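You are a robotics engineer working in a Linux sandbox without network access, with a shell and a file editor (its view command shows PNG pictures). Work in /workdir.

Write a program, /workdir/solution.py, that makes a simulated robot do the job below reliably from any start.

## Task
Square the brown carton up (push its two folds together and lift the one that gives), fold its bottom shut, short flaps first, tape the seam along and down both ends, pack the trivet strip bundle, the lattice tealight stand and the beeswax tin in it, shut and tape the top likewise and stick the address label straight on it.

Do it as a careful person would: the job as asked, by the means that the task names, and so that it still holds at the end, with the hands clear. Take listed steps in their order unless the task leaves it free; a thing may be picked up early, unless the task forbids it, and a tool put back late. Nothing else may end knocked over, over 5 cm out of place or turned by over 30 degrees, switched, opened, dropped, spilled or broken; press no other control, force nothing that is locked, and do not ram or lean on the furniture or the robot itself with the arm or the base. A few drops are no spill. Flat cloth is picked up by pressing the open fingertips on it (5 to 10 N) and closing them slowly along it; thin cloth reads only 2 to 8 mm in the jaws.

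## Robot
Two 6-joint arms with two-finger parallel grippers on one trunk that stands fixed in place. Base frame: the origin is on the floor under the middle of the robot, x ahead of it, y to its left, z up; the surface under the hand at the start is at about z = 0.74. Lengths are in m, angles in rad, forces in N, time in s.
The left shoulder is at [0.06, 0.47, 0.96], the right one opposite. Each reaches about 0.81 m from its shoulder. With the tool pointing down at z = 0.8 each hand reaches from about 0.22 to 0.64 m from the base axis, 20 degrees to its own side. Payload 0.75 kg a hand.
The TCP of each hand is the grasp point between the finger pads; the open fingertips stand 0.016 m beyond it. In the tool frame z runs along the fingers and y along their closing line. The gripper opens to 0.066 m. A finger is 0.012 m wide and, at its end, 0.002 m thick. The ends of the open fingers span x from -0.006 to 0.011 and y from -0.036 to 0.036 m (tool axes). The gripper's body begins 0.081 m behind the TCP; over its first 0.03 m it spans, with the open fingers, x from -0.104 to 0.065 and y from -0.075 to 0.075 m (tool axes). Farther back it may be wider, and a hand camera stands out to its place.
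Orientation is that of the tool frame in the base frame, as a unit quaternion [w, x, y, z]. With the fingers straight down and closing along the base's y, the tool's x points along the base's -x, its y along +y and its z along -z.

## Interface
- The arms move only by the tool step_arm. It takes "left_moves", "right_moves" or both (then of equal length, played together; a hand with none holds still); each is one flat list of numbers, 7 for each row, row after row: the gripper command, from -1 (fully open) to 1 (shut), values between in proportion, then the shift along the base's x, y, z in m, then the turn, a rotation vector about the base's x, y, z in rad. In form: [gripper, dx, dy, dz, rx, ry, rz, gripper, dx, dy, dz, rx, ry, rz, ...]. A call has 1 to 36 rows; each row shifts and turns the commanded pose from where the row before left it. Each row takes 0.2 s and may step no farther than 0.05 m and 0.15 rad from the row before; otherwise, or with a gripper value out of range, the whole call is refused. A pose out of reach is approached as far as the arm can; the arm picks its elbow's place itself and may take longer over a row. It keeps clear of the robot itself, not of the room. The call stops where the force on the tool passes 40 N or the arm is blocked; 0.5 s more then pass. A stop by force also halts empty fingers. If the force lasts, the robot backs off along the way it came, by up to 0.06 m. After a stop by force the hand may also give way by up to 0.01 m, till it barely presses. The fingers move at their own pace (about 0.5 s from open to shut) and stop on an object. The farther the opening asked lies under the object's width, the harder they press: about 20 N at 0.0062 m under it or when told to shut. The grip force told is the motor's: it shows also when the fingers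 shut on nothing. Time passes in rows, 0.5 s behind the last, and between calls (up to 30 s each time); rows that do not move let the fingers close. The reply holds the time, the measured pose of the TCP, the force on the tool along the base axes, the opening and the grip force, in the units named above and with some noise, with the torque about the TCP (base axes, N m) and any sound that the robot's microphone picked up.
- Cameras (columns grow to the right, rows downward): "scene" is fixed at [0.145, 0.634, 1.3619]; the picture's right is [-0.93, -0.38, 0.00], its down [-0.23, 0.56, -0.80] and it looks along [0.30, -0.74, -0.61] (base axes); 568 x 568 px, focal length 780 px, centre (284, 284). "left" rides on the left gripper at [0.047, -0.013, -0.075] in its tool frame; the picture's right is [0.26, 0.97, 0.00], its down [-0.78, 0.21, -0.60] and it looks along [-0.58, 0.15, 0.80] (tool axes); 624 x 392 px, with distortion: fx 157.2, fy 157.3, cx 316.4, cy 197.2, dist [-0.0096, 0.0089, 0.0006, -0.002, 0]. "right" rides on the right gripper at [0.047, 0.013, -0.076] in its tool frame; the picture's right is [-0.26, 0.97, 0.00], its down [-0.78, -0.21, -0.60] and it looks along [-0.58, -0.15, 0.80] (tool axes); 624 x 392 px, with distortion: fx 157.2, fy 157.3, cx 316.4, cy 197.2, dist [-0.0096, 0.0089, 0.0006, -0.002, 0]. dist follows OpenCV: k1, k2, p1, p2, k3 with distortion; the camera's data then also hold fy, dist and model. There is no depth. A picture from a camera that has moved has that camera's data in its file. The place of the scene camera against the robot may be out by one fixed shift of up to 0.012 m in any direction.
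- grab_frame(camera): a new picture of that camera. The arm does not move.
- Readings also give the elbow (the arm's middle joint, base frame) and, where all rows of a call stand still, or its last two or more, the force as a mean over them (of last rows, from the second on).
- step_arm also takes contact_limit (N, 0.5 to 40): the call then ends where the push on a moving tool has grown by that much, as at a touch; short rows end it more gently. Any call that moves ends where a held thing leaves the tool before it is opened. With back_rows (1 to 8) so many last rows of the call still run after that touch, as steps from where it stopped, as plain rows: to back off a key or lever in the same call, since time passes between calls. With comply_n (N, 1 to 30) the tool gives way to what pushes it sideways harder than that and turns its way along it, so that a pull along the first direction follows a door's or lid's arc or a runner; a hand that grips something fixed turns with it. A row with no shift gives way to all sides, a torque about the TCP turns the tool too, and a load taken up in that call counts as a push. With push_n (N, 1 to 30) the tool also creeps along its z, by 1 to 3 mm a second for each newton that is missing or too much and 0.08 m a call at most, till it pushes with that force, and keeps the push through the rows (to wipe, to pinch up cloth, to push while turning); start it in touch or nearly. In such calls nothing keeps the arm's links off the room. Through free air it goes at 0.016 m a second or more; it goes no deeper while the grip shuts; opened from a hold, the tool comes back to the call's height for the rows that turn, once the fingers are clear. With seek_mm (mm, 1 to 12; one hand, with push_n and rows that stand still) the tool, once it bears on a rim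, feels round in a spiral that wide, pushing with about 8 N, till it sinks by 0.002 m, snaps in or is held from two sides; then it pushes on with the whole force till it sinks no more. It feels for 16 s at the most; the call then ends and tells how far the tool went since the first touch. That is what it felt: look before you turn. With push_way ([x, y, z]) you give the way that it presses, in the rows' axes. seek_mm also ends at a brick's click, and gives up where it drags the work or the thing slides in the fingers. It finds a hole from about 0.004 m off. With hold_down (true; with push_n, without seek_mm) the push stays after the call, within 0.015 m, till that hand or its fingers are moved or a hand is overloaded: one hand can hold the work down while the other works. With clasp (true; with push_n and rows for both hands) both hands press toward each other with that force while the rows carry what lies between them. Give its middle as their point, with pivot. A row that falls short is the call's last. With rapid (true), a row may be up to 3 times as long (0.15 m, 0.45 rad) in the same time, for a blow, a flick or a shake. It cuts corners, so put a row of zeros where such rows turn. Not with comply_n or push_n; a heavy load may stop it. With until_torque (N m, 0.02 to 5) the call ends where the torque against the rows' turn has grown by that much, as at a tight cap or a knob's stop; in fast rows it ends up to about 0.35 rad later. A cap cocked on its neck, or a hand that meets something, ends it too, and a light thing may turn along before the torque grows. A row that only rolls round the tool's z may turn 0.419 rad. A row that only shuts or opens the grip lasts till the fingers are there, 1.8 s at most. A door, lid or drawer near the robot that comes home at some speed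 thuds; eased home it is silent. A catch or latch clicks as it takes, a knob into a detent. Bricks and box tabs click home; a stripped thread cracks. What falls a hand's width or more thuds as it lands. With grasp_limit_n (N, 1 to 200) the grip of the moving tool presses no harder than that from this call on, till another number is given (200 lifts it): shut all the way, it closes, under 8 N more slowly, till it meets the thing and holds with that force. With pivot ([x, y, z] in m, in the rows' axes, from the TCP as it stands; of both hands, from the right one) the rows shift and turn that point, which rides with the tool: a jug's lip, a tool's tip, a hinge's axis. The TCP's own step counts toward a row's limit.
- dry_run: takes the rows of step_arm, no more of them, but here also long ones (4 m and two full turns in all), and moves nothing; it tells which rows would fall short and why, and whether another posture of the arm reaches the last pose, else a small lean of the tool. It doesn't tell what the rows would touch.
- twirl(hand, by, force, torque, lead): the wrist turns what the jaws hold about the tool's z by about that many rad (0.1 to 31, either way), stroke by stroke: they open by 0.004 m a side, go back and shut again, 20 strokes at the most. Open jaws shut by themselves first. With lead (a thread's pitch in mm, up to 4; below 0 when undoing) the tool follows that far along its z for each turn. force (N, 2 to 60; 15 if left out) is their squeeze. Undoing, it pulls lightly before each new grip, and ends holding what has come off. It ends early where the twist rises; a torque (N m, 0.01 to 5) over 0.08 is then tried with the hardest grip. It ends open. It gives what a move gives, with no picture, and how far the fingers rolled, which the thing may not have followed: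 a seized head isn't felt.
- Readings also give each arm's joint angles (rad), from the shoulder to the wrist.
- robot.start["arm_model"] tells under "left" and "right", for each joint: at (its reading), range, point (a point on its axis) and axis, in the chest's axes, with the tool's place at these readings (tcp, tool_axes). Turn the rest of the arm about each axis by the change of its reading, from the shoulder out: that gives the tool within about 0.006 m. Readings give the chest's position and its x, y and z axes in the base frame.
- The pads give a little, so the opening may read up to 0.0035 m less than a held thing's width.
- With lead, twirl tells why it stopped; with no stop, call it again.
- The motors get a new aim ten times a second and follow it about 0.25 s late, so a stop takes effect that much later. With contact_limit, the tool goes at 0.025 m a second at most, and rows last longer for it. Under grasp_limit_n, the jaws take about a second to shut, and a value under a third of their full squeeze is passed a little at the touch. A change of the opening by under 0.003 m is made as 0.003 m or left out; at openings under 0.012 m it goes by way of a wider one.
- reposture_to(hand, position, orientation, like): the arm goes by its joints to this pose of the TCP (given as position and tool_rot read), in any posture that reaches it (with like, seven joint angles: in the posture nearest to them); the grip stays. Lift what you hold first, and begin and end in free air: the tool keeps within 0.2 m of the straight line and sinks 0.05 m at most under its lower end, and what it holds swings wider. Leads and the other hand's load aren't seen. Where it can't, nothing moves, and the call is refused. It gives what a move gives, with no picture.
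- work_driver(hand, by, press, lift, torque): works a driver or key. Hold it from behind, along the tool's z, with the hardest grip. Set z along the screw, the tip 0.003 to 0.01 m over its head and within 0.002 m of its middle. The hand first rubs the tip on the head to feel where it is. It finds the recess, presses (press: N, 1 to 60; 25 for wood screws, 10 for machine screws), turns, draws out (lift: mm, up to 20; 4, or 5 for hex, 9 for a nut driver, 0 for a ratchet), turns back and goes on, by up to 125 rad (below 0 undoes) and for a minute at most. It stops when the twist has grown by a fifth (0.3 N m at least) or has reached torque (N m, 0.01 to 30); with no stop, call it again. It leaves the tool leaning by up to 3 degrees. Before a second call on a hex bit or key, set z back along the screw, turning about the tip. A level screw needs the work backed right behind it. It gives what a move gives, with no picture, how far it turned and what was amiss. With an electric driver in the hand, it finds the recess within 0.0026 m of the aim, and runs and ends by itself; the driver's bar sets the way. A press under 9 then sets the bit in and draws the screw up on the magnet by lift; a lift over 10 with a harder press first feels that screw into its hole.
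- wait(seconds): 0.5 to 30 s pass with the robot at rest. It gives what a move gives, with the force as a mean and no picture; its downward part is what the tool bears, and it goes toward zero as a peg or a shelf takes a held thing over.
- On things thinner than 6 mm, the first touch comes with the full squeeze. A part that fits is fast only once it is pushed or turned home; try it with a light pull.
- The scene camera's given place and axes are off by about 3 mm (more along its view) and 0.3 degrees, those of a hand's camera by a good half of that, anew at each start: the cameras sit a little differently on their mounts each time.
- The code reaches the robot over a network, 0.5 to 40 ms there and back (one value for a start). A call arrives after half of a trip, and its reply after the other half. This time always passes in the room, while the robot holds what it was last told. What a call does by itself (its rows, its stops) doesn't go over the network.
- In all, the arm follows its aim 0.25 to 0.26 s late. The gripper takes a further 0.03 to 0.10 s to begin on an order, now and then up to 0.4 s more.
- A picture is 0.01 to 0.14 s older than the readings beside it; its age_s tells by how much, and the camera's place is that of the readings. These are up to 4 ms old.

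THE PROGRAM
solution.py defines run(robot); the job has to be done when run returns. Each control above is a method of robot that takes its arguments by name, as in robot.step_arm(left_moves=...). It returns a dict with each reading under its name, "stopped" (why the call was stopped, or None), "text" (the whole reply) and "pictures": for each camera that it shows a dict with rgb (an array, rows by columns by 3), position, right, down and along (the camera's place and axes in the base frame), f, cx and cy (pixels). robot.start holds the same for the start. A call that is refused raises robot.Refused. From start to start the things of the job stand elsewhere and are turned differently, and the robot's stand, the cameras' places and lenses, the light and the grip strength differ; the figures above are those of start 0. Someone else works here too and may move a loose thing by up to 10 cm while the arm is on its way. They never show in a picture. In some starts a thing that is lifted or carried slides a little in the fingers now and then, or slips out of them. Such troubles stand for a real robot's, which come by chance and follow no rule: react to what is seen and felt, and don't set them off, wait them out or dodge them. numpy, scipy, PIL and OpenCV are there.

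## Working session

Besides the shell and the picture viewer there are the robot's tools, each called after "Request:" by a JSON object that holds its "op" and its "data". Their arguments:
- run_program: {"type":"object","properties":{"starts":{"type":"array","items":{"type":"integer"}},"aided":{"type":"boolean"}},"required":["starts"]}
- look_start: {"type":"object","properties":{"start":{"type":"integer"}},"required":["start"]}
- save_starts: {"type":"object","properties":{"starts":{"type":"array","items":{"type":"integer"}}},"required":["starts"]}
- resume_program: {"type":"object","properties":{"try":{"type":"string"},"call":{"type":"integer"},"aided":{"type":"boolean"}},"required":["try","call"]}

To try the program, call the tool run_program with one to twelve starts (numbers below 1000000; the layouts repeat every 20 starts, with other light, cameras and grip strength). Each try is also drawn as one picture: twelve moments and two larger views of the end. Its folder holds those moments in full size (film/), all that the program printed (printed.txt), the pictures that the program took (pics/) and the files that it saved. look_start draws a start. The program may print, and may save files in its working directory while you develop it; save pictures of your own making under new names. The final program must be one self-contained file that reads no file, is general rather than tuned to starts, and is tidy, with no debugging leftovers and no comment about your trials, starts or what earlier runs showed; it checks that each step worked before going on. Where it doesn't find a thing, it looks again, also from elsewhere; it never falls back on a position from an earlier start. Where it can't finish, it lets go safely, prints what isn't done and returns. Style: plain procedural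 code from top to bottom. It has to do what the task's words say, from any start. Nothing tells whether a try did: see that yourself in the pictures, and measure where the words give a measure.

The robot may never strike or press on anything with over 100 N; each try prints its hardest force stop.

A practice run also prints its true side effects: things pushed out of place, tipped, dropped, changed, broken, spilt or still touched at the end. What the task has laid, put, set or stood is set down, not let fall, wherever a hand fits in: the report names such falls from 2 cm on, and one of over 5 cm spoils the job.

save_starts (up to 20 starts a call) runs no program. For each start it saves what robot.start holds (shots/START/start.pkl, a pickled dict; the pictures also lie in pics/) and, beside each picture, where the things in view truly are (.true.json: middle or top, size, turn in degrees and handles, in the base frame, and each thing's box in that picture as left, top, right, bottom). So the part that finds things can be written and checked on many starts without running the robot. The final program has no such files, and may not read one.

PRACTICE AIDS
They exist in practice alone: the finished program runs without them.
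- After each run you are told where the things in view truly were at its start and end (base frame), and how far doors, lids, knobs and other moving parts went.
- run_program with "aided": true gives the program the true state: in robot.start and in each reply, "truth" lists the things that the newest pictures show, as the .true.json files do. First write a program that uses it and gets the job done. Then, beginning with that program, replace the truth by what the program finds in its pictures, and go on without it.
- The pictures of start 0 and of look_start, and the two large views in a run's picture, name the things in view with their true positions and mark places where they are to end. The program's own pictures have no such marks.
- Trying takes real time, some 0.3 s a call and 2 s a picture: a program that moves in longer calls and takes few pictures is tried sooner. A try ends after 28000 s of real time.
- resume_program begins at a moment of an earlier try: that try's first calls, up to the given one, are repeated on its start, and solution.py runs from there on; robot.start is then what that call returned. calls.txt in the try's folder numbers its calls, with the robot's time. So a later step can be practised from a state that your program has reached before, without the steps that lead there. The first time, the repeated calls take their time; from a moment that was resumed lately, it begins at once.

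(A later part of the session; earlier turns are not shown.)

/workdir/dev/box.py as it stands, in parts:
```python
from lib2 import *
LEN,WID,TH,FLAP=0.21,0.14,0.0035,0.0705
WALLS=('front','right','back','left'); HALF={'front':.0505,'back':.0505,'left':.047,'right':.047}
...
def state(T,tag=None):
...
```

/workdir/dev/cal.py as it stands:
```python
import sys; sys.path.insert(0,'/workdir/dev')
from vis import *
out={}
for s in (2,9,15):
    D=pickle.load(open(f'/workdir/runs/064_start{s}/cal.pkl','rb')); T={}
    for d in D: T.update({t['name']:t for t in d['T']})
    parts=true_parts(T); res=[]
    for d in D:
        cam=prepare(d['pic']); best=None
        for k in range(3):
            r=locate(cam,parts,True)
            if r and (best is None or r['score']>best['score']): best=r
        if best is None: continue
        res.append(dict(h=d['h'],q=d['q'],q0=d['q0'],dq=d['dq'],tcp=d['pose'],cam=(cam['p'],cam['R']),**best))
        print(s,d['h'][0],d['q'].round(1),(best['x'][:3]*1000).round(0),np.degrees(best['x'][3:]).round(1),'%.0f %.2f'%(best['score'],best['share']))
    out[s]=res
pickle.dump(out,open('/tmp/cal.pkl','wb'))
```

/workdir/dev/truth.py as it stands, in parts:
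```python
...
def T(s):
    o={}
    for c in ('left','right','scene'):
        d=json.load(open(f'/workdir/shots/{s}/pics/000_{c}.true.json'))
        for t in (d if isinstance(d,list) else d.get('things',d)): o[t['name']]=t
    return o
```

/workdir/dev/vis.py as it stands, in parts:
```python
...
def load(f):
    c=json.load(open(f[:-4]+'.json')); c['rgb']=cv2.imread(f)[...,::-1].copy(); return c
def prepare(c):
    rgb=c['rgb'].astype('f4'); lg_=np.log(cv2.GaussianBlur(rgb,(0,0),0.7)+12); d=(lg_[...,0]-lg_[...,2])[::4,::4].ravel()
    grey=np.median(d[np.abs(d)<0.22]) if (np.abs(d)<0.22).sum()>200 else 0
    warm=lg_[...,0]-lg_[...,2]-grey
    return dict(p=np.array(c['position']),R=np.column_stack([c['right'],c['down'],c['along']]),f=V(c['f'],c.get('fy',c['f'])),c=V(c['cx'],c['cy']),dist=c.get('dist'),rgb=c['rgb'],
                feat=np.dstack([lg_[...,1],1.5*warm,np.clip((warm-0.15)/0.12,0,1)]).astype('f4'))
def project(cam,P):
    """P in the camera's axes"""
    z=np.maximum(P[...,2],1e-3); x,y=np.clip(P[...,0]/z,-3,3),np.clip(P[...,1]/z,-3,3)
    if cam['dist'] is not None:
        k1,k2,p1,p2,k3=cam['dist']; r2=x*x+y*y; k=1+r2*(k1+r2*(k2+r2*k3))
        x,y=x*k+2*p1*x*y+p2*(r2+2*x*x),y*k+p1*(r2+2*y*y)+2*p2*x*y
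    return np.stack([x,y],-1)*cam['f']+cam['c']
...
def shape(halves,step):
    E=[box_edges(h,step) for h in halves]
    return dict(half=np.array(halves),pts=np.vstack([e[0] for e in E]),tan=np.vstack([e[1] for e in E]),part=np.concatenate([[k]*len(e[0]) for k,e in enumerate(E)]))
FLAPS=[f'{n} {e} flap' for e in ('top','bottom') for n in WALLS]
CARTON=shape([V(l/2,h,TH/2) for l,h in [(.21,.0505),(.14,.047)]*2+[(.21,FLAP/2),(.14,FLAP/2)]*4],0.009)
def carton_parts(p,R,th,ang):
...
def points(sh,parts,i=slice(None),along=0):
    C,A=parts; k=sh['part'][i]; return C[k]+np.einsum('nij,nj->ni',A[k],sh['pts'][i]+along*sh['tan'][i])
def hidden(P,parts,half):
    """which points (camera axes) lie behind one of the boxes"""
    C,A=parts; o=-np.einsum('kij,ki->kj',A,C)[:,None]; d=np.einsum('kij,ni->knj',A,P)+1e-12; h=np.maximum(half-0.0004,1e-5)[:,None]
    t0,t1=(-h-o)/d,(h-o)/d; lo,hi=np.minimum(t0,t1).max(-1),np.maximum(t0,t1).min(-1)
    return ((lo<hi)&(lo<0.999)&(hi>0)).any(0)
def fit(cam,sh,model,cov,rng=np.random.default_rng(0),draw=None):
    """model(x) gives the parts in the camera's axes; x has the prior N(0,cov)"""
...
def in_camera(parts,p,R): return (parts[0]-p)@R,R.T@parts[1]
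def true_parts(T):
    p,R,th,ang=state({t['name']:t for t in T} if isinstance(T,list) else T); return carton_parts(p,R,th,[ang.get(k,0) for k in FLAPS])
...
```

```bash
cd /workdir; cat > dev/cal4.py <<'E'
import sys; sys.path.insert(0,'/workdir/dev')
from vis import *
D=pickle.load(open('/tmp/cal.pkl','rb')); s=9
raw=pickle.load(open(f'/workdir/runs/064_start{s}/cal.pkl','rb')); T={}
for d in raw: T.update({t['name']:t for t in d['T']})
parts=true_parts(T); p,R,th,ang=state(T,'x') if 0 else state(T)
ims=[]
for d in sorted(D[s],key=lambda d:-d['score'])[:4]:
    cam=prepare([e for e in raw if np.allclose(e['q'],d['q'])][0]['pic']); cp,cR=d['pose']; print(cp,d['x'])
    k=2400; gx,gy=np.meshgrid((np.arange(900)-450)/k,(np.arange(660)-330)/k)
    zz=0.7435+0.0085*np.where(gx<0.035,(gx+.175)/.21*0+1,1)*0+0.005
    P=p*[1,1,0]+gx[...,None]*R[:,0]+gy[...,None]*R[:,2]+0.7505*Z
    uv=project(cam,(P-cp)@cR); im=cv2.remap(cam['rgb'],uv.astype('f4'),None,cv2.INTER_CUBIC)
    Q=points(CARTON,parts); Qc=(Q-cp)@cR; v=~hidden(Qc,in_camera(parts,cp,cR),CARTON['half']); Q=Q[v]; Q=cp+(Q-cp)*((0.7505-cp[2])/(Q[:,2]-cp[2]))[:,None]
    for q in Q: cv2.circle(im,(int(((q-p)@R[:,0]*k+450)*16),int(((q-p)@R[:,2]*k+330)*16)),14,(0,0,255),-1,16,4)
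    ims.append(im)
cv2.imwrite('/tmp/m.png',np.vstack([np.hstack(ims[:2]),np.hstack(ims[2:])])[...,::-1])
E
python3 dev/cal4.py
```

```text
[0.2772 0.0929 0.9548] [ 0.0006 -0.0027 -0.0073 -0.0081  0.0522  0.0247]
[ 0.4127 -0.3966  1.081 ] [-0.0153  0.0013  0.0013  0.0065 -0.0673  0.0619]
[0.4198 0.0622 1.0499] [-0.0041  0.0027 -0.0107  0.0129  0.0296  0.0358]
[ 0.2276 -0.1731  1.1164] [-0.0015  0.0014 -0.0051 -0.004  -0.0001  0.0623]
```

View /tmp/m.png

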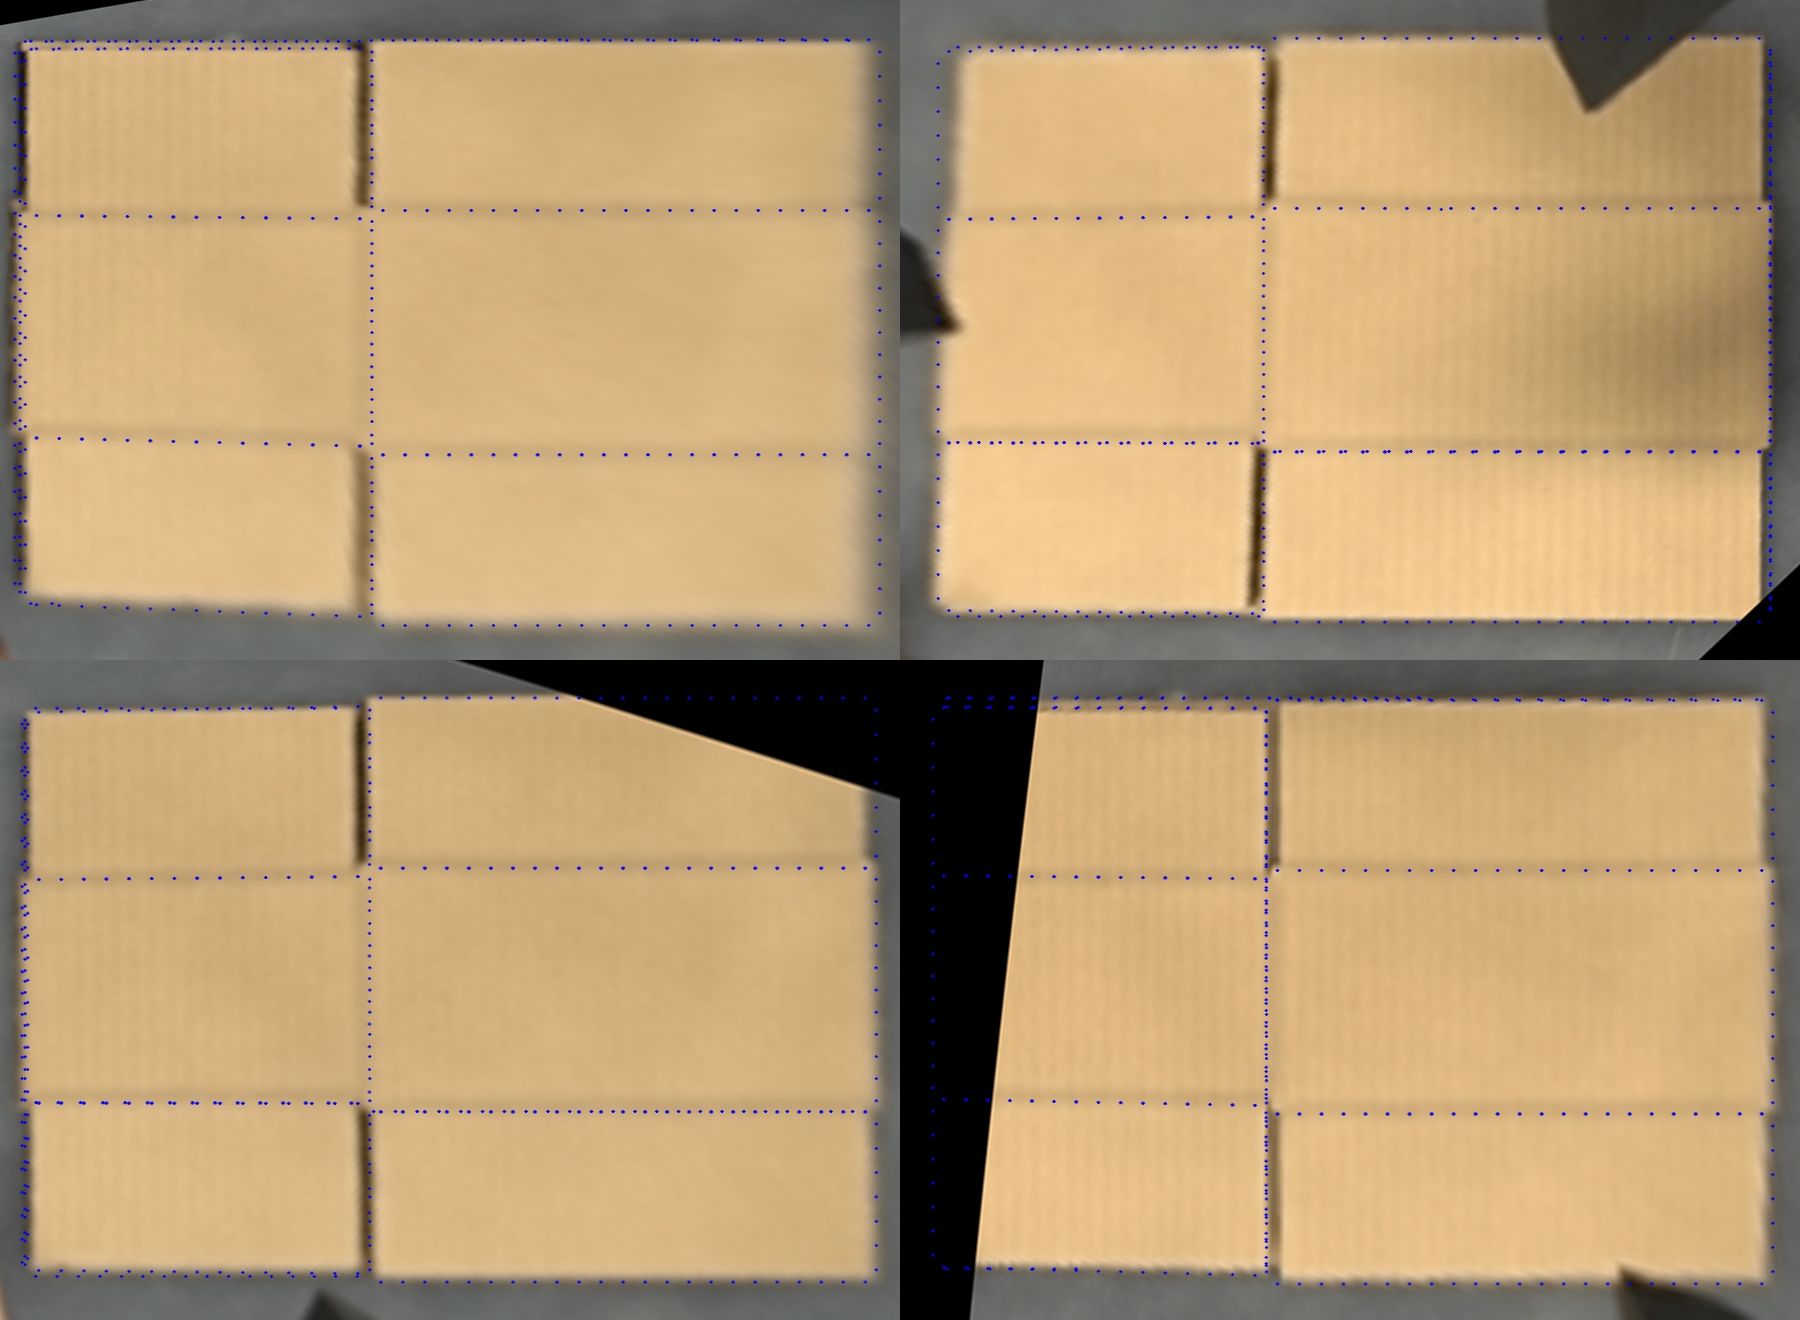

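```bash
cd /workdir; cat > dev/cal5.py <<'E'
import sys; sys.path.insert(0,'/workdir/dev')
from vis import *
import vis
D=pickle.load(open('/tmp/cal.pkl','rb')); items=[]
for s in D:
    raw=pickle.load(open(f'/workdir/runs/064_start{s}/cal.pkl','rb')); T={}
    for d in raw: T.update({t['name']:t for t in d['T']})
    parts=true_parts(T)
    for d in sorted(D[s],key=lambda d:-d['score'])[:14]: items.append((prepare([e for e in raw if np.allclose(e['q'],d['q'])][0]['pic']),parts,d))
def score(il,is_,fl):
    sh=shape([V(l/2,h,TH/2) for l,h in [(.21,.0505),(.14,.047)]*2+[(.21-2*il,FLAP/2+fl),(.14-2*is_,FLAP/2+fl)]*4],0.009); o=[]
    for cam,parts,d in items:
        piv=cam['p']+0.09*cam['R'][:,2]
        def pose(x): x=x+d['x']; Q=rv(x[3:]); return piv+x[:3]+Q@(cam['p']-piv),Q@cam['R']
        o.append(fit(cam,sh,lambda x:in_camera(parts,*pose(x)),np.diag([0.005]*3+[0.015]*3)**2)['score'])
    print(il,is_,fl,'%.1f'%np.mean(o))
for a in [(0,0,0),(.002,.002,0),(.003,.003,0),(.0035,.0035,0),(.004,.004,0),(.002,.004,0),(.004,.002,0),(.001,.005,0),(.003,.003,-.0005),(.003,.003,.0005)]: score(*a)
E
python3 dev/cal5.py
```

```text
0 0 0 189.1
0.002 0.002 0 203.1
0.003 0.003 0 208.6
0.0035 0.0035 0 209.6
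0.004 0.004 0 209.3
0.002 0.004 0 204.2
0.004 0.002 0 201.1
0.001 0.005 0 199.0
0.003 0.003 -0.0005 211.6
0.003 0.003 0.0005 202.3
```

```bash
cd /workdir; sed -i 's/^LEN,WID,TH,FLAP=0.21,0.14,0.0035,0.0705/LEN,WID,TH,FLAP=0.21,0.14,0.0035,0.07/' dev/box.py; sed -i 's/\[(.21,FLAP\/2),(.14,FLAP\/2)\]\*4/[(.203,FLAP\/2),(.133,FLAP\/2)]*4/' dev/vis.py; python3 dev/cal.py > /tmp/cal.txt; python3 dev/cal2.py | head -11; python3 dev/cal3.py
```

```text
[] 158 chi 9.9 med|r| mm [5.1 1.5 1.8] deg [0.33 0.8  0.15]
['cam'] 158 chi 5.7 med|r| mm [4.  1.1 1.7] deg [0.25 0.75 0.14]
['cam', 'sag'] 158 chi 5.2 med|r| mm [4.  1.1 1.5] deg [0.28 0.68 0.14]
['cam', 'sgn'] 158 chi 5.5 med|r| mm [3.9 1.1 1.6] deg [0.26 0.68 0.14]
['cam', 'dir'] 158 chi 5.5 med|r| mm [4.  1.1 1.6] deg [0.27 0.76 0.14]
['cam', 'sag', 'sgn'] 158 chi 5.1 med|r| mm [4.  1.1 1.6] deg [0.26 0.7  0.14]
['cam', 'sag', 'sgn', 'dir'] 158 chi 5.2 med|r| mm [4.  1.1 1.5] deg [0.27 0.71 0.14]
['cam', 'sag', 'sgn', 'dir', 'base'] 158 chi 3.8 med|r| mm [3.7 0.9 1.3] deg [0.21 0.59 0.14]
['cam', 'sag', 'sgn', 'dir', 'lin'] 158 chi 4.9 med|r| mm [3.8 0.9 1.4] deg [0.28 0.64 0.13]
['cam', 'sag', 'sgn', 'dir', 'sin'] 158 chi 4.7 med|r| mm [3.6 0.9 1.3] deg [0.29 0.65 0.14]
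['cam', 'sag', 'sgn', 'dir', 'psag', 'psgn', 'pdir'] 158 chi 4.8 med|r| mm [4.  1.  1.5] deg [0.28 0.67 0.14]
['cam', 'sag', 'sgn', 'dir'] 191 chi 5.3 med|r| mm [3.9 1.1 1.5] deg [0.26 0.66 0.14]
score old 167.7 new 164.5
['cam', 'sag', 'sgn', 'dir'] 191 chi 3.6 med|r| mm [2.5 1.  1.2] deg [0.25 0.37 0.12]
score old 167.7 new 164.5
['cam', 'sag', 'sgn', 'dir'] 191 chi 3.7 med|r| mm [2.5 1.  1.2] deg [0.24 0.39 0.11]
score old 167.7 new 164.3
[] 191 chi 7.3 med|r| mm [3.3 1.3 1.4] deg [0.34 0.47 0.13]
['cam'] 191 chi 4.0 med|r| mm [2.4 0.9 1.3] deg [0.24 0.42 0.11]
['cam', 'sag'] 191 chi 3.7 med|r| mm [2.5 1.  1.1] deg [0.24 0.4  0.11]
['cam', 'sgn'] 191 chi 4.0 med|r| mm [2.4 0.9 1.3] deg [0.23 0.42 0.11]
['cam', 'dir'] 191 chi 4.1 med|r| mm [2.5 0.9 1.3] deg [0.24 0.41 0.11]
['cam', 'sag', 'sgn', 'dir', 'base'] 191 chi 2.4 med|r| mm [2.4 0.6 0.9] deg [0.16 0.37 0.1 ]
['cam', 'sag', 'sgn', 'dir', 'lin'] 191 chi 3.1 med|r| mm [2.  0.9 0.9] deg [0.26 0.35 0.11]
['cam', 'sag', 'sgn', 'dir', 'sin'] 191 chi 3.0 med|r| mm [2.  0.9 1. ] deg [0.25 0.33 0.1 ]
['cam', 'sag', 'sgn', 'dir', 'psag', 'psgn', 'pdir'] 191 chi 3.2 med|r| mm [2.2 1.  1.1] deg [0.25 0.39 0.11]
['cam', 'sag', 'sgn', 'dir'] 191 chi 3.6 med|r| mm [2.5 0.9 1.1] deg [0.23 0.37 0.11]
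(2, 'left') o0=0.015 o1=0.002 o2=-0.005 o3=-0.031 o4=0.029 o5=0.082 cp0=-0.000 cr0=0.000 cp1=0.001 cr1=-0.000 cp2=0.003 cr2=0.001
('all', '') d0=-0.000 k1=-0.001 s1=0.006 d1=-0.000 k2=0.002 s2=-0.007 d2=-0.000 k3=0.009 s3=-0.001 d3=-0.000 k4=-0.005 s4=-0.000 d4=-0.000 k5=-0.005 s5=-0.002 d5=-0.000
(2, 'right') o0=-0.018 o1=-0.001 o2=0.002 o3=0.048 o4=0.002 o5=0.015 cp0=-0.002 cr0=-0.000 cp1=0.001 cr1=0.002 cp2=0.005 cr2=0.000
(9, 'left') o0=0.001 o1=0.008 o2=-0.005 o3=0.007 o4=0.016 o5=-0.056 cp0=-0.002 cr0=-0.001 cp1=0.001 cr1=0.004 cp2=0.006 cr2=-0.001
(9, 'right') o0=0.000 o1=0.005 o2=-0.001 o3=0.016 o4=-0.013 o5=-0.065 cp0=-0.001 cr0=-0.004 cp1=0.002 cr1=0.005 cp2=-0.001 cr2=-0.002
(15, 'left') o0=-0.008 o1=-0.001 o2=-0.003 o3=-0.008 o4=-0.020 o5=-0.042 cp0=-0.002 cr0=0.003 cp1=0.001 cr1=-0.001 cp2=0.002 cr2=-0.001
(15, 'right') o0=0.012 o1=0.012 o2=-0.015 o3=-0.035 o4=0.030 o5=0.050 cp0=-0.001 cr0=-0.004 cp1=0.000 cr1=0.000 cp2=0.003 cr2=0.001
```

```bash
cd /workdir; python3 dev/maps.py; cat dev/truth.py; cat dev/maps.py; for r in 036 037 040 045 046 047 056; do echo "== $r"; cat runs/${r}_*/solution.py | grep -v '^import\|^from\|^@guard'; done
```

```text
import json,glob
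def T(s):
    o={}
    for c in ('left','right','scene'):
        d=json.load(open(f'/workdir/shots/{s}/pics/000_{c}.true.json'))
        for t in (d if isinstance(d,list) else d.get('things',d)): o[t['name']]=t
    return o
import sys; sys.path.insert(0,'/workdir/dev')
from truth import T
from top import *
res=0.002; xr=(0.1,0.78); yr=(-0.56,0.3)
def px(p): return (int((yr[1]-p[1])/res),int((xr[1]-p[0])/res))
def rect(im,c,s,yaw,col,th=1):
    a=np.radians(yaw); X=np.array([np.cos(a),np.sin(a)]); Y=np.array([-X[1],X[0]])
    P=[np.array(c[:2])+i*s[0]/2*X+j*s[1]/2*Y for i,j in ((1,1),(1,-1),(-1,-1),(-1,1))]
    cv2.polylines(im,[np.array([px(p) for p in P])],True,col,th)
ims=[]
for s in range(20):
    d=pickle.load(open(f'/workdir/shots/{s}/start.pkl','rb')); im=top(d['pictures']['scene'],xr=xr,yr=yr,res=res); t=T(s)
    for n,v in t.items():
        if 'size' in v and 'centre' in v:
            c=np.array(v['centre'][:2]); sz=v['size']
            if n=='brown carton': a=np.radians(v['yaw']); c=c+0.07*np.array([np.cos(a),np.sin(a)]); sz=(0.35,0.243)
            rect(im,c,sz,v['yaw'],{'leaflet':(0,255,255),'brown carton':(255,255,0),'label feeder':(255,0,255)}.get(n,(0,255,0)))
    cv2.putText(im,str(s),(5,25),0,0.9,(255,80,80),2); ims.append(im)
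W=np.vstack([np.hstack(ims[i:i+4]) for i in range(0,20,4)])
cv2.imwrite('/tmp/a.png',W[...,::-1])
== 036
def run(robot):
    restore(robot,33,89)
    p,R,th,_=see('before'); c=corners(th)@R.T+p
    def pose(h,a,back=0,r=0.05,lean=22,skew=35,gap=0.032,push=0.004):
        s=1 if h=='left' else -1; u=s*R[:,0]; v=-R[:,1]; k=np.radians(skew); d=u*np.cos(k)+v*np.sin(k); a=np.radians(a)
        m=c[0 if h=='left' else 1]-0.0035*u+(push-0.0035)*v+0.047*Z+r*(np.sin(a)*u+np.cos(a)*Z)+gap/2*(v*np.cos(k)+u*np.sin(k))-back*d
        return onwall(m,d,Z,90-lean)+(grip(gap),)
    go(*[(S[h]['p']+0.1*Z+0.03*Y*s,) for h,s in zip(HANDS,(1,-1))])
    for h in HANDS: rep(h,*pose(h,0,0.06)[:2],like=(*S[h]['q'][:3],0,1,0))
    sh()
    for b in (0.02,0.01,0): go(*[pose(h,0,b) for h in HANDS],step=0.008,free=False); see(b)
    for a in (10,20,30,45,60,75,90):
        go(*[pose(h,a) for h in HANDS],step=0.008,free=False); see(a)
    sh()
    mark('ninety')
    for a in (75,60,45,30): go(*[pose(h,a) for h in HANDS],step=0.008,free=False)
    see('rel'); go(*[pose(h,20,0.05) for h in HANDS],step=0.008,free=False); see('rel')
    mark('short')
== 037
def run(robot):
    restore(robot,36,120)
    st=see('before'); p,R,th,_=st
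    def pose(h,a,r=0.04,lean=15,up=0):
        c,out,_=hinge(st,(h,'bottom')); a=np.radians(a)
        T=frame(-Z*np.cos(np.radians(lean))-out*np.sin(np.radians(lean)),-out-0.8*R[:,1])
        return tip(c+r*(-np.sin(a)*out+np.cos(a)*Z)+up*Z,T),T,1
    go(*[(S[h]['p']+0.06*Z,) for h in HANDS])
    go(*[pose(h,40,up=0.07) for h in HANDS]); sh()
    for a in (40,60,80,90,100,110,120,130,140):
        go(*[pose(h,a,up=0.003) for h in HANDS],step=0.008,free=False); see(a)
        if a>85: sh()
    mark('over')
    for a in (110,80,50): go(left=pose('left',a,up=0.01),step=0.01,free=False)
    see('relL')
    call('wait',seconds=20); see('waited')
    for a in (110,80,50): go(right=pose('right',a,up=0.01),step=0.01,free=False)
    see('relR')
    go(*[pose(h,40,up=0.08) for h in HANDS]); see('up')
    mark('short')
== 040
def run(robot):
    restore(robot,38,142)
    st=see('before'); p,R,th,_=st
    def pose(h,a,r=0.04,lean=15,up=0):
        c,out,_=hinge(st,(h,'bottom')); a=np.radians(a)
        T=frame(-Z*np.cos(np.radians(lean))-out*np.sin(np.radians(lean)),-out-1.2*R[:,1])
        return tip(c+r*(-np.sin(a)*out+np.cos(a)*Z)+up*Z,T),T,1
    def release():
        for a in (110,80,50): go(*[pose(h,a,up=0.01) for h in HANDS],step=0.01,free=False)
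        see('rel')
    def press():
        for a in (80,100,120,140): go(*[pose(h,a,up=0.003) for h in HANDS],step=0.01,free=False)
        see('down')
    release()
    for i in range(2): press(); release()
    for k in (1,3):
        press()
        for i in range(k): call('wait',seconds=30)
        sh(); release()
    go(*[pose(h,40,up=0.08) for h in HANDS]); see('up')
    mark('short')
== 045
def run(robot):
    restore(robot,40,189)
    st=see('before'); p,R,th,_=st; u=R[:,0]
    H={}
    for h in HANDS:
        c,out,_=hinge(st,('front' if h=='left' else 'back','bottom')); H[h]=c-u*((c-p)@u),out
    def pose(h,a,r=0.05,back=0,up=0):
        c,out=H[h]; a=np.radians(a); s=1 if h=='left' else -1
        z=unit(-Z+0.7*s*u-0.45*out); T=frame(z,Z)
        n=np.cos(a)*out+np.sin(a)*Z
        return tip(c+r*(-np.sin(a)*out+np.cos(a)*Z)+(back+0.006)*n+up*Z,T),T,1
    def angle(h):
        c,out=H[h]; p,T=meas(h); d=p+0.016*T[:,2]-c; return np.degrees(np.arctan2(-d@out,d[2]))+7
    for h in HANDS: rep(h,*pose(h,0,back=0.03,up=0.07)[:2],like=(*S[h]['q'][:3],0,1,0))
    go(*[pose(h,0,back=0.025) for h in HANDS]); settle(*HANDS); sh()
    a=-8
    for i in range(30):
        a=min(a+8,np.mean([angle(h) for h in HANDS])+10,98) if i else 0
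        track(*[pose(h,a) for h in HANDS],step=0.008,limit=12); an=see('%.0f'%a)[3]; fs()
        if a==98: break
    mark('down')
    call('wait',seconds=25); see('waited')
    go(*[pose(h,80,up=0.01) for h in HANDS],step=0.01,free=False); see('rel')
    go(*[pose(h,40,up=0.02) for h in HANDS],step=0.01,free=False); see('rel')
    go(*[pose(h,40,up=0.06) for h in HANDS]); see('up')
    mark('long')
== 046
def run(robot):
    restore(robot,40,189); st=state(S['T']); p,R,th,_=st; u=R[:,0]
    restore(robot,45,218)
    H={}
    for h in HANDS:
        c,out,_=hinge(st,('front' if h=='left' else 'back','bottom')); H[h]=c-u*((c-p)@u),out
    def pose(h,a,r=0.05,back=0,up=0,F=0):
        c,out=H[h]; a=np.radians(a); s=1 if h=='left' else -1
        z=unit(-Z+0.7*s*u-0.45*out); T=frame(z,Z)
        n=np.cos(a)*out+np.sin(a)*Z
        return tip(c+r*(-np.sin(a)*out+np.cos(a)*Z)+(back+0.006)*n+up*Z,T),T,1,-F*n
    for a,F in ((62,4),(75,4),(88,5),(96,6)):
        go(*[pose(h,a,F=F,r=0.045) for h in HANDS],step=0.01,free=False); see(a); fs()
    mark('down')
    call('wait',seconds=25); see('waited')
    go(*[pose(h,80,up=0.005) for h in HANDS],step=0.01,free=False); see('rel')
    go(*[pose(h,40,up=0.01) for h in HANDS],step=0.01,free=False); see('rel')
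    go(*[pose(h,40,up=0.06) for h in HANDS]); see('up')
    mark('long')
== 047
def run(robot):
    restore(robot,46,234); st=see('start'); p,R,th,_=st; u=R[:,0]; top=p+0.0523*Z
    rep('right',V(0.36,-0.5,1.0),Ry(-20)@DOWN,like=(0,0,2,0,1,0))
    take_gun()
    def hold(x,up,F=0): 
        c,T=onwall(top+x*u+up*Z,-Z,-u,45); return c,T@Rz(0),grip(0.05),-F*Z
    T=frame(-Z+u,Z)
    def hold(x,up,F=0): return top+x*u+up*Z-T@V(-0.006,0,0.016),T,grip(0.05),-F*Z
    rep('left',*hold(-0.075,0.07)[:2]); go(left=hold(-0.075,0.055)); settle('left')
    for up,F in ((0.035,1),(0.02,5),(0.01,7),(-0.002,10)): go(left=hold(-0.075,up,F),step=0.01,free=False); see(up); fs()
    go(right=gun_at(top+0.3*u+0.07*Z,u,15),step=0.02); go(right=gun_at(top+0.02*u+0.06*Z,u,30),step=0.02); gun_in_hand(); sh()
    mark('ready')
    go(right=gun_at(top+0.0*u+0.03*Z,u,30),step=0.02); settle('right'); gun_in_hand(); see('above')
    go(right=gun_at(top+0.0*u+0.011*Z,u,30)+(1,-5*Z),step=0.005,free=False); gun_in_hand(); see('on'); fs()
    for x in (0.03,0.06,0.09):
        go(right=gun_at(top+x*u+0.011*Z,u,30)+(1,-5*Z),step=0.008,free=False); gun_in_hand(); see(x); fs(); pic('left')
    mark('rolled')
== 056
def run(robot):
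    restore(robot,47,263); S['loud']=1
    half(); mark('half')
    put_gun(V(0.372,-0.579,0.769),24); mark('put')
    turn(V(0.33,-0.11,0)); mark('turned')
```

View /tmp/a.png

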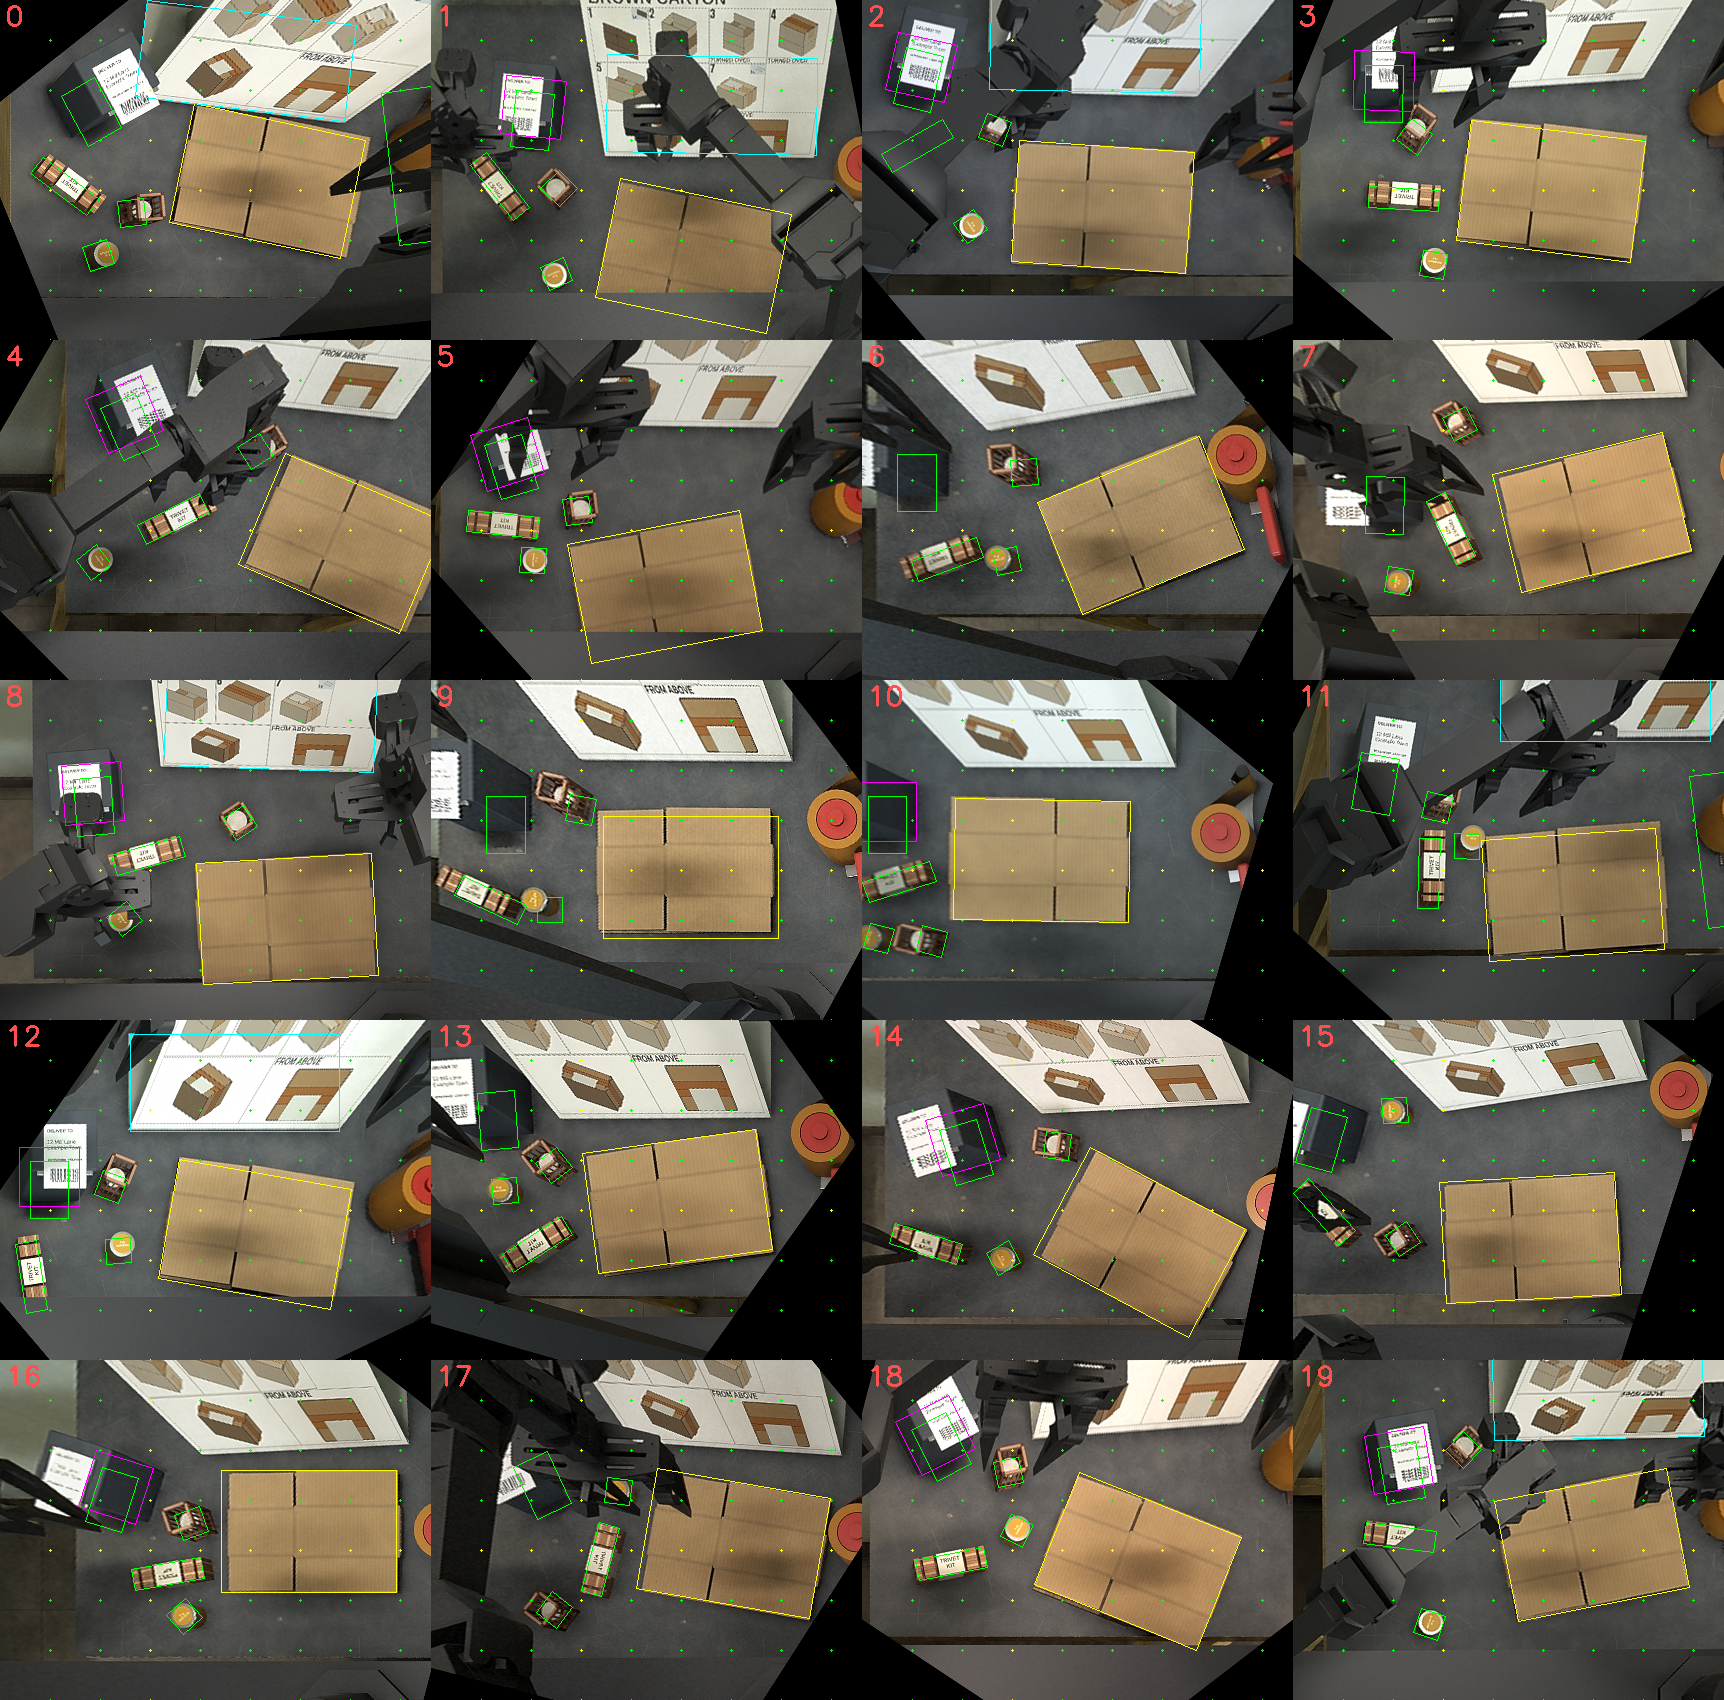

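```bash
cd /workdir
python3 - <<'E'
import sys; sys.path.insert(0,'/workdir/dev')
from vis import *
for s in (2,9,15):
    raw=pickle.load(open(f'/workdir/runs/064_start{s}/cal.pkl','rb'))
    for h in HANDS:
        E=[];Q=[];M=[]
        for d in raw:
            if d['h']!=h: continue
            p,R=fk(h,d['q']); E.append(np.r_[(d['pose'][0]-p)*1000,np.degrees(lg(d['pose'][1]@R.T))]); Q.append(ik(h,*d['pose'],d['q'])-d['q'])
            c=d['pic']; M.append(np.r_[d['pose'][1].T@(np.array(c['position'])-d['pose'][0]),d['pose'][1].T@np.array(c['along']),d['pose'][1].T@np.array(c['right']),c.get('age_s',0)])
        print(s,h,np.mean(E,0).round(2),np.std(E,0).round(2),'\n   q',np.mean(Q,0).round(4),np.std(Q,0).round(4),'\n   m',np.mean(M,0).round(4),np.std(M,0).round(4))
d=pickle.load(open('shots/3/start.pkl','rb')); print({k:v for k,v in d.items() if k not in('pictures','text')}); print({k:v for k,v in d['pictures']['left'].items() if k!='rgb'})
E
```

```text
2 left [-0.02  0.06  0.21 -0.02  0.01  0.02] [0.34 0.27 0.37 0.06 0.05 0.08] 
   q [ 0.0001 -0.0005 -0.      0.0002 -0.0001 -0.0007] [0.0006 0.0009 0.0014 0.0015 0.0015 0.0017] 
   m [ 0.0472 -0.0126 -0.0754 -0.5768  0.1526  0.8025  0.2555  0.9668 -0.0002  0.0346] [0.0002 0.0002 0.0002 0.0006 0.0008 0.0004 0.0008 0.0002 0.0009 0.0101]
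2 right [-0.07  0.02  0.17 -0.    0.   -0.04] [0.27 0.25 0.27 0.07 0.08 0.08] 
   q [ 0.0002 -0.     -0.0007 -0.0001  0.0008  0.0009] [0.0008 0.0009 0.0012 0.0016 0.0014 0.0015] 
   m [ 0.0471  0.0126 -0.076  -0.5767 -0.1529  0.8025 -0.2564  0.9666 -0.      0.034 ] [0.0009 0.0012 0.0005 0.0007 0.0007 0.0005 0.0006 0.0002 0.001  0.0103]
9 left [-0.03  0.09  0.09 -0.01  0.03  0.04] [0.35 0.25 0.33 0.06 0.06 0.06] 
   q [ 0.0001 -0.0004  0.0001  0.0003 -0.     -0.0011] [0.0007 0.001  0.0017 0.0027 0.0014 0.0028] 
   m [ 0.0471 -0.0124 -0.0754 -0.5769  0.1527  0.8024  0.2563  0.9666  0.0003  0.0329] [0.0002 0.0002 0.0002 0.0007 0.0007 0.0005 0.0007 0.0002 0.0007 0.0099]
9 right [-0.02 -0.04  0.2   0.01  0.02 -0.03] [0.25 0.25 0.27 0.06 0.09 0.06] 
   q [-0.0001 -0.0002 -0.0005 -0.0001  0.0003  0.0008] [0.0009 0.0009 0.0011 0.0014 0.0016 0.0015] 
   m [ 0.047   0.0124 -0.0763 -0.5768 -0.1528  0.8025 -0.2556  0.9668  0.0003  0.0304] [0.001  0.0012 0.0004 0.0007 0.0008 0.0005 0.0006 0.0002 0.0008 0.0085]
15 left [-0.12  0.07  0.15  0.    0.04  0.04] [0.34 0.24 0.47 0.08 0.06 0.07] 
   q [-0.     -0.0004 -0.0001 -0.0005  0.0005 -0.0005] [0.0008 0.0009 0.0012 0.0023 0.0013 0.0023] 
   m [ 0.0471 -0.0125 -0.0752 -0.577   0.1521  0.8025  0.2549  0.967  -0.      0.0288] [0.0002 0.0002 0.0002 0.0008 0.0008 0.0006 0.0006 0.0002 0.001  0.0105]
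15 right [-0.04  0.06  0.16 -0.    0.02 -0.03] [0.3  0.29 0.31 0.06 0.07 0.06] 
   q [ 0.      0.     -0.0007  0.0004  0.0007  0.0003] [0.001  0.0009 0.0011 0.0019 0.0015 0.0024] 
   m [ 0.0473  0.0121 -0.0761 -0.577  -0.1534  0.8022 -0.2565  0.9665  0.0002  0.0317] [0.0012 0.0011 0.0005 0.001  0.001  0.0007 0.0009 0.0002 0.0014 0.0098]
{'stopped': None, 'time_s': 0.0, 'left_position': [0.3276, 0.1333, 1.0071], 'left_tool_rot': [-0.007, 0.002, 1.0, 0.009], 'left_force': [-0.3, -0.8, -0.5], 'left_moment': [-0.04, -0.03, -0.01], 'left_finger_gap': 0.066, 'left_grip_force': 0.1, 'left_joint angles': [0.899, 0.264, 0.0, 1.398, 0.0, 1.503, 0.895], 'left_elbow': [0.1441, 0.364, 1.2341], 'right_position': [0.3001, -0.1869, 1.0785], 'right_tool_rot': [-0.006, -0.002, 1.0, -0.007], 'right_force': [0.2, 0.8, 0.6], 'right_moment': [0.0, 0.0, -0.02], 'right_finger_gap': 0.066, 'right_grip_force': 0.0, 'right_joint angles': [0.867, 0.056, 0.0, 1.442, 0.002, 1.663, 0.862], 'right_elbow': [0.109, -0.412, 1.2561], 'chest position': [-0.0001, -0.0001, 0.9601], 'chest axes': [[1.0, 0.0, 0.0], [0.0, 1.0, 0.0], [0.0, 0.0, 1.0]], 'arm_model': {'left': {'at': [0.89937, 0.26407, 0.0, 1.39783, 0.00035, 1.50238, 0.89535], 'range': [[-3.05433, 3.05433], [-1.81514, 1.22173], [0.0, 0.0], [0.03491, 3.10669], [-3.05433, 3.05433], [-1.8326, 2.19911], [-3.05433, 3.05433]], 'point': [[0.06, 0.47, -0.0481], [0.06, 0.47, 0.0], [0.06, 0.47, 0.0], [0.1445, 0.3637, 0.2741], [0.2684, 0.2077, 0.2558], [0.3303, 0.1298, 0.2467], [0.3288, 0.1316, 0.142]], 'axis': [[0.0, 0.0, -1.0], [0.7829, 0.6221, 0.0], [0.0, 0.0, 0.0], [0.7829, 0.6221, 0.0], [-0.6195, 0.7797, 0.0911], [0.7829, 0.6221, -0.0003], [0.0144, -0.0177, 0.9997]], 'slides': [False, False, False, False, False, False, False], 'tcp': [0.3275, 0.1333, 0.047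], 'tool_axes': [[-0.9999, 0.0031, 0.0137], [0.0033, 0.9998, 0.0176], [-0.0136, 0.0177, -0.9998]]}, 'right': {'at': [0.86725, 0.0555, 0.0, 1.44217, 0.00087, 1.664, 0.86237], 'range': [[-3.05433, 3.05433], [-1.81514, 1.22173], [0.0, 0.0], [0.03491, 3.10669], [-3.05433, 3.05433], [-1.8326, 2.19911], [-3.05433, 3.05433]], 'point': [[0.06, -0.47, -0.048], [0.06, -0.47, 0.0], [0.06, -0.47, 0.0], [0.1092, -0.412, 0.2962], [0.2383, -0.2598, 0.3108], [0.3028, -0.1838, 0.3181], [0.3013, -0.1853, 0.2134]], 'axis': [[0.0, 0.0, 1.0], [-0.7626, 0.6469, 0.0], [0.0, 0.0, 0.0], [-0.7626, 0.6469, 0.0], [0.6451, 0.7606, 0.073], [-0.7627, 0.6468, 0.0009], [-0.0138, -0.0148, -0.9998]], 'slides': [False, False, False, False, False, False, False], 'tcp': [0.3001, -0.1868, 0.1184], 'tool_axes': [[-0.9999, -0.0042, 0.013], [-0.0044, 0.9999, -0.0148], [-0.013, -0.0148, -0.9998]]}}}
{'position': array([0.2813, 0.1196, 1.0825]), 'right': array([-0.2537,  0.9671,  0.0188]), 'down': array([0.7839, 0.1942, 0.5898]), 'along': array([ 0.5667,  0.1643, -0.8073]), 'f': 157.2, 'cx': 316.4, 'cy': 197.2, 'fy': 157.3, 'dist': array([-0.0096,  0.0089,  0.0006, -0.002 ,  0.    ]), 'model': 'radial', 'age_s': 0.119}
```

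```bash
cd /workdir; ls runs/046_start2/pics | head -8; ls runs/046_start2/pics | wc -l; cat runs/046_start2/pics/$(ls runs/046_start2/pics | grep json | head -1) | head -c 600; echo; head -5 runs/046_start2/calls.txt | cut -c1-200; python3 - <<'E'
import sys; sys.path.insert(0,'/workdir/dev')
from truth import T
import numpy as np
for k in ('beeswax tin','lattice tealight stand','trivet strip bundle','address label','label feeder','red tape gun','brown carton','leaflet'):
    print(k,{(tuple(T(s)[k]['size']),tuple(T(s)[k]['foot_top_z'])) for s in range(20) if k in T(s)})
E
du -sh runs; df -h /workdir | tail -1
```

```text
256_scene.json
256_scene.png
258_scene.json
258_scene.png
260_scene.json
260_scene.png
262_scene.json
262_scene.png
18
{"position": [0.0661, 0.4034, 1.5229], "right": [-0.7619, -0.6477, 0.0], "down": [-0.4837, 0.569, -0.665], "along": [0.4307, -0.5067, -0.7468], "f": 545.3, "cx": 284.0, "cy": 284.0, "age_s": 0.02}
1 1.0 s reposture_to
2 2.4 s reposture_to
3 2.4 s grab_frame
4 4.1 s step_arm
5 5.5 s step_arm
beeswax tin {((0.05, 0.05, 0.02), (0.74, 0.76))}
lattice tealight stand {((0.052, 0.052, 0.04), (0.74, 0.78))}
trivet strip bundle {((0.14, 0.042, 0.019), (0.74, 0.759))}
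address label {((0.076, 0.114, 0.0), (0.814, 0.816))}
label feeder {((0.12, 0.118, 0.075), (0.74, 0.815))}
red tape gun {((0.307, 0.125, 0.058), (0.74, 0.798))}
brown carton {((0.21, 0.101, 0.004), (0.74, 0.743))}
leaflet {((0.42, 0.193, 0.265), (0.74, 1.005))}
840M	runs
/dev/vda        252G  2.4G   79G   3% /
```

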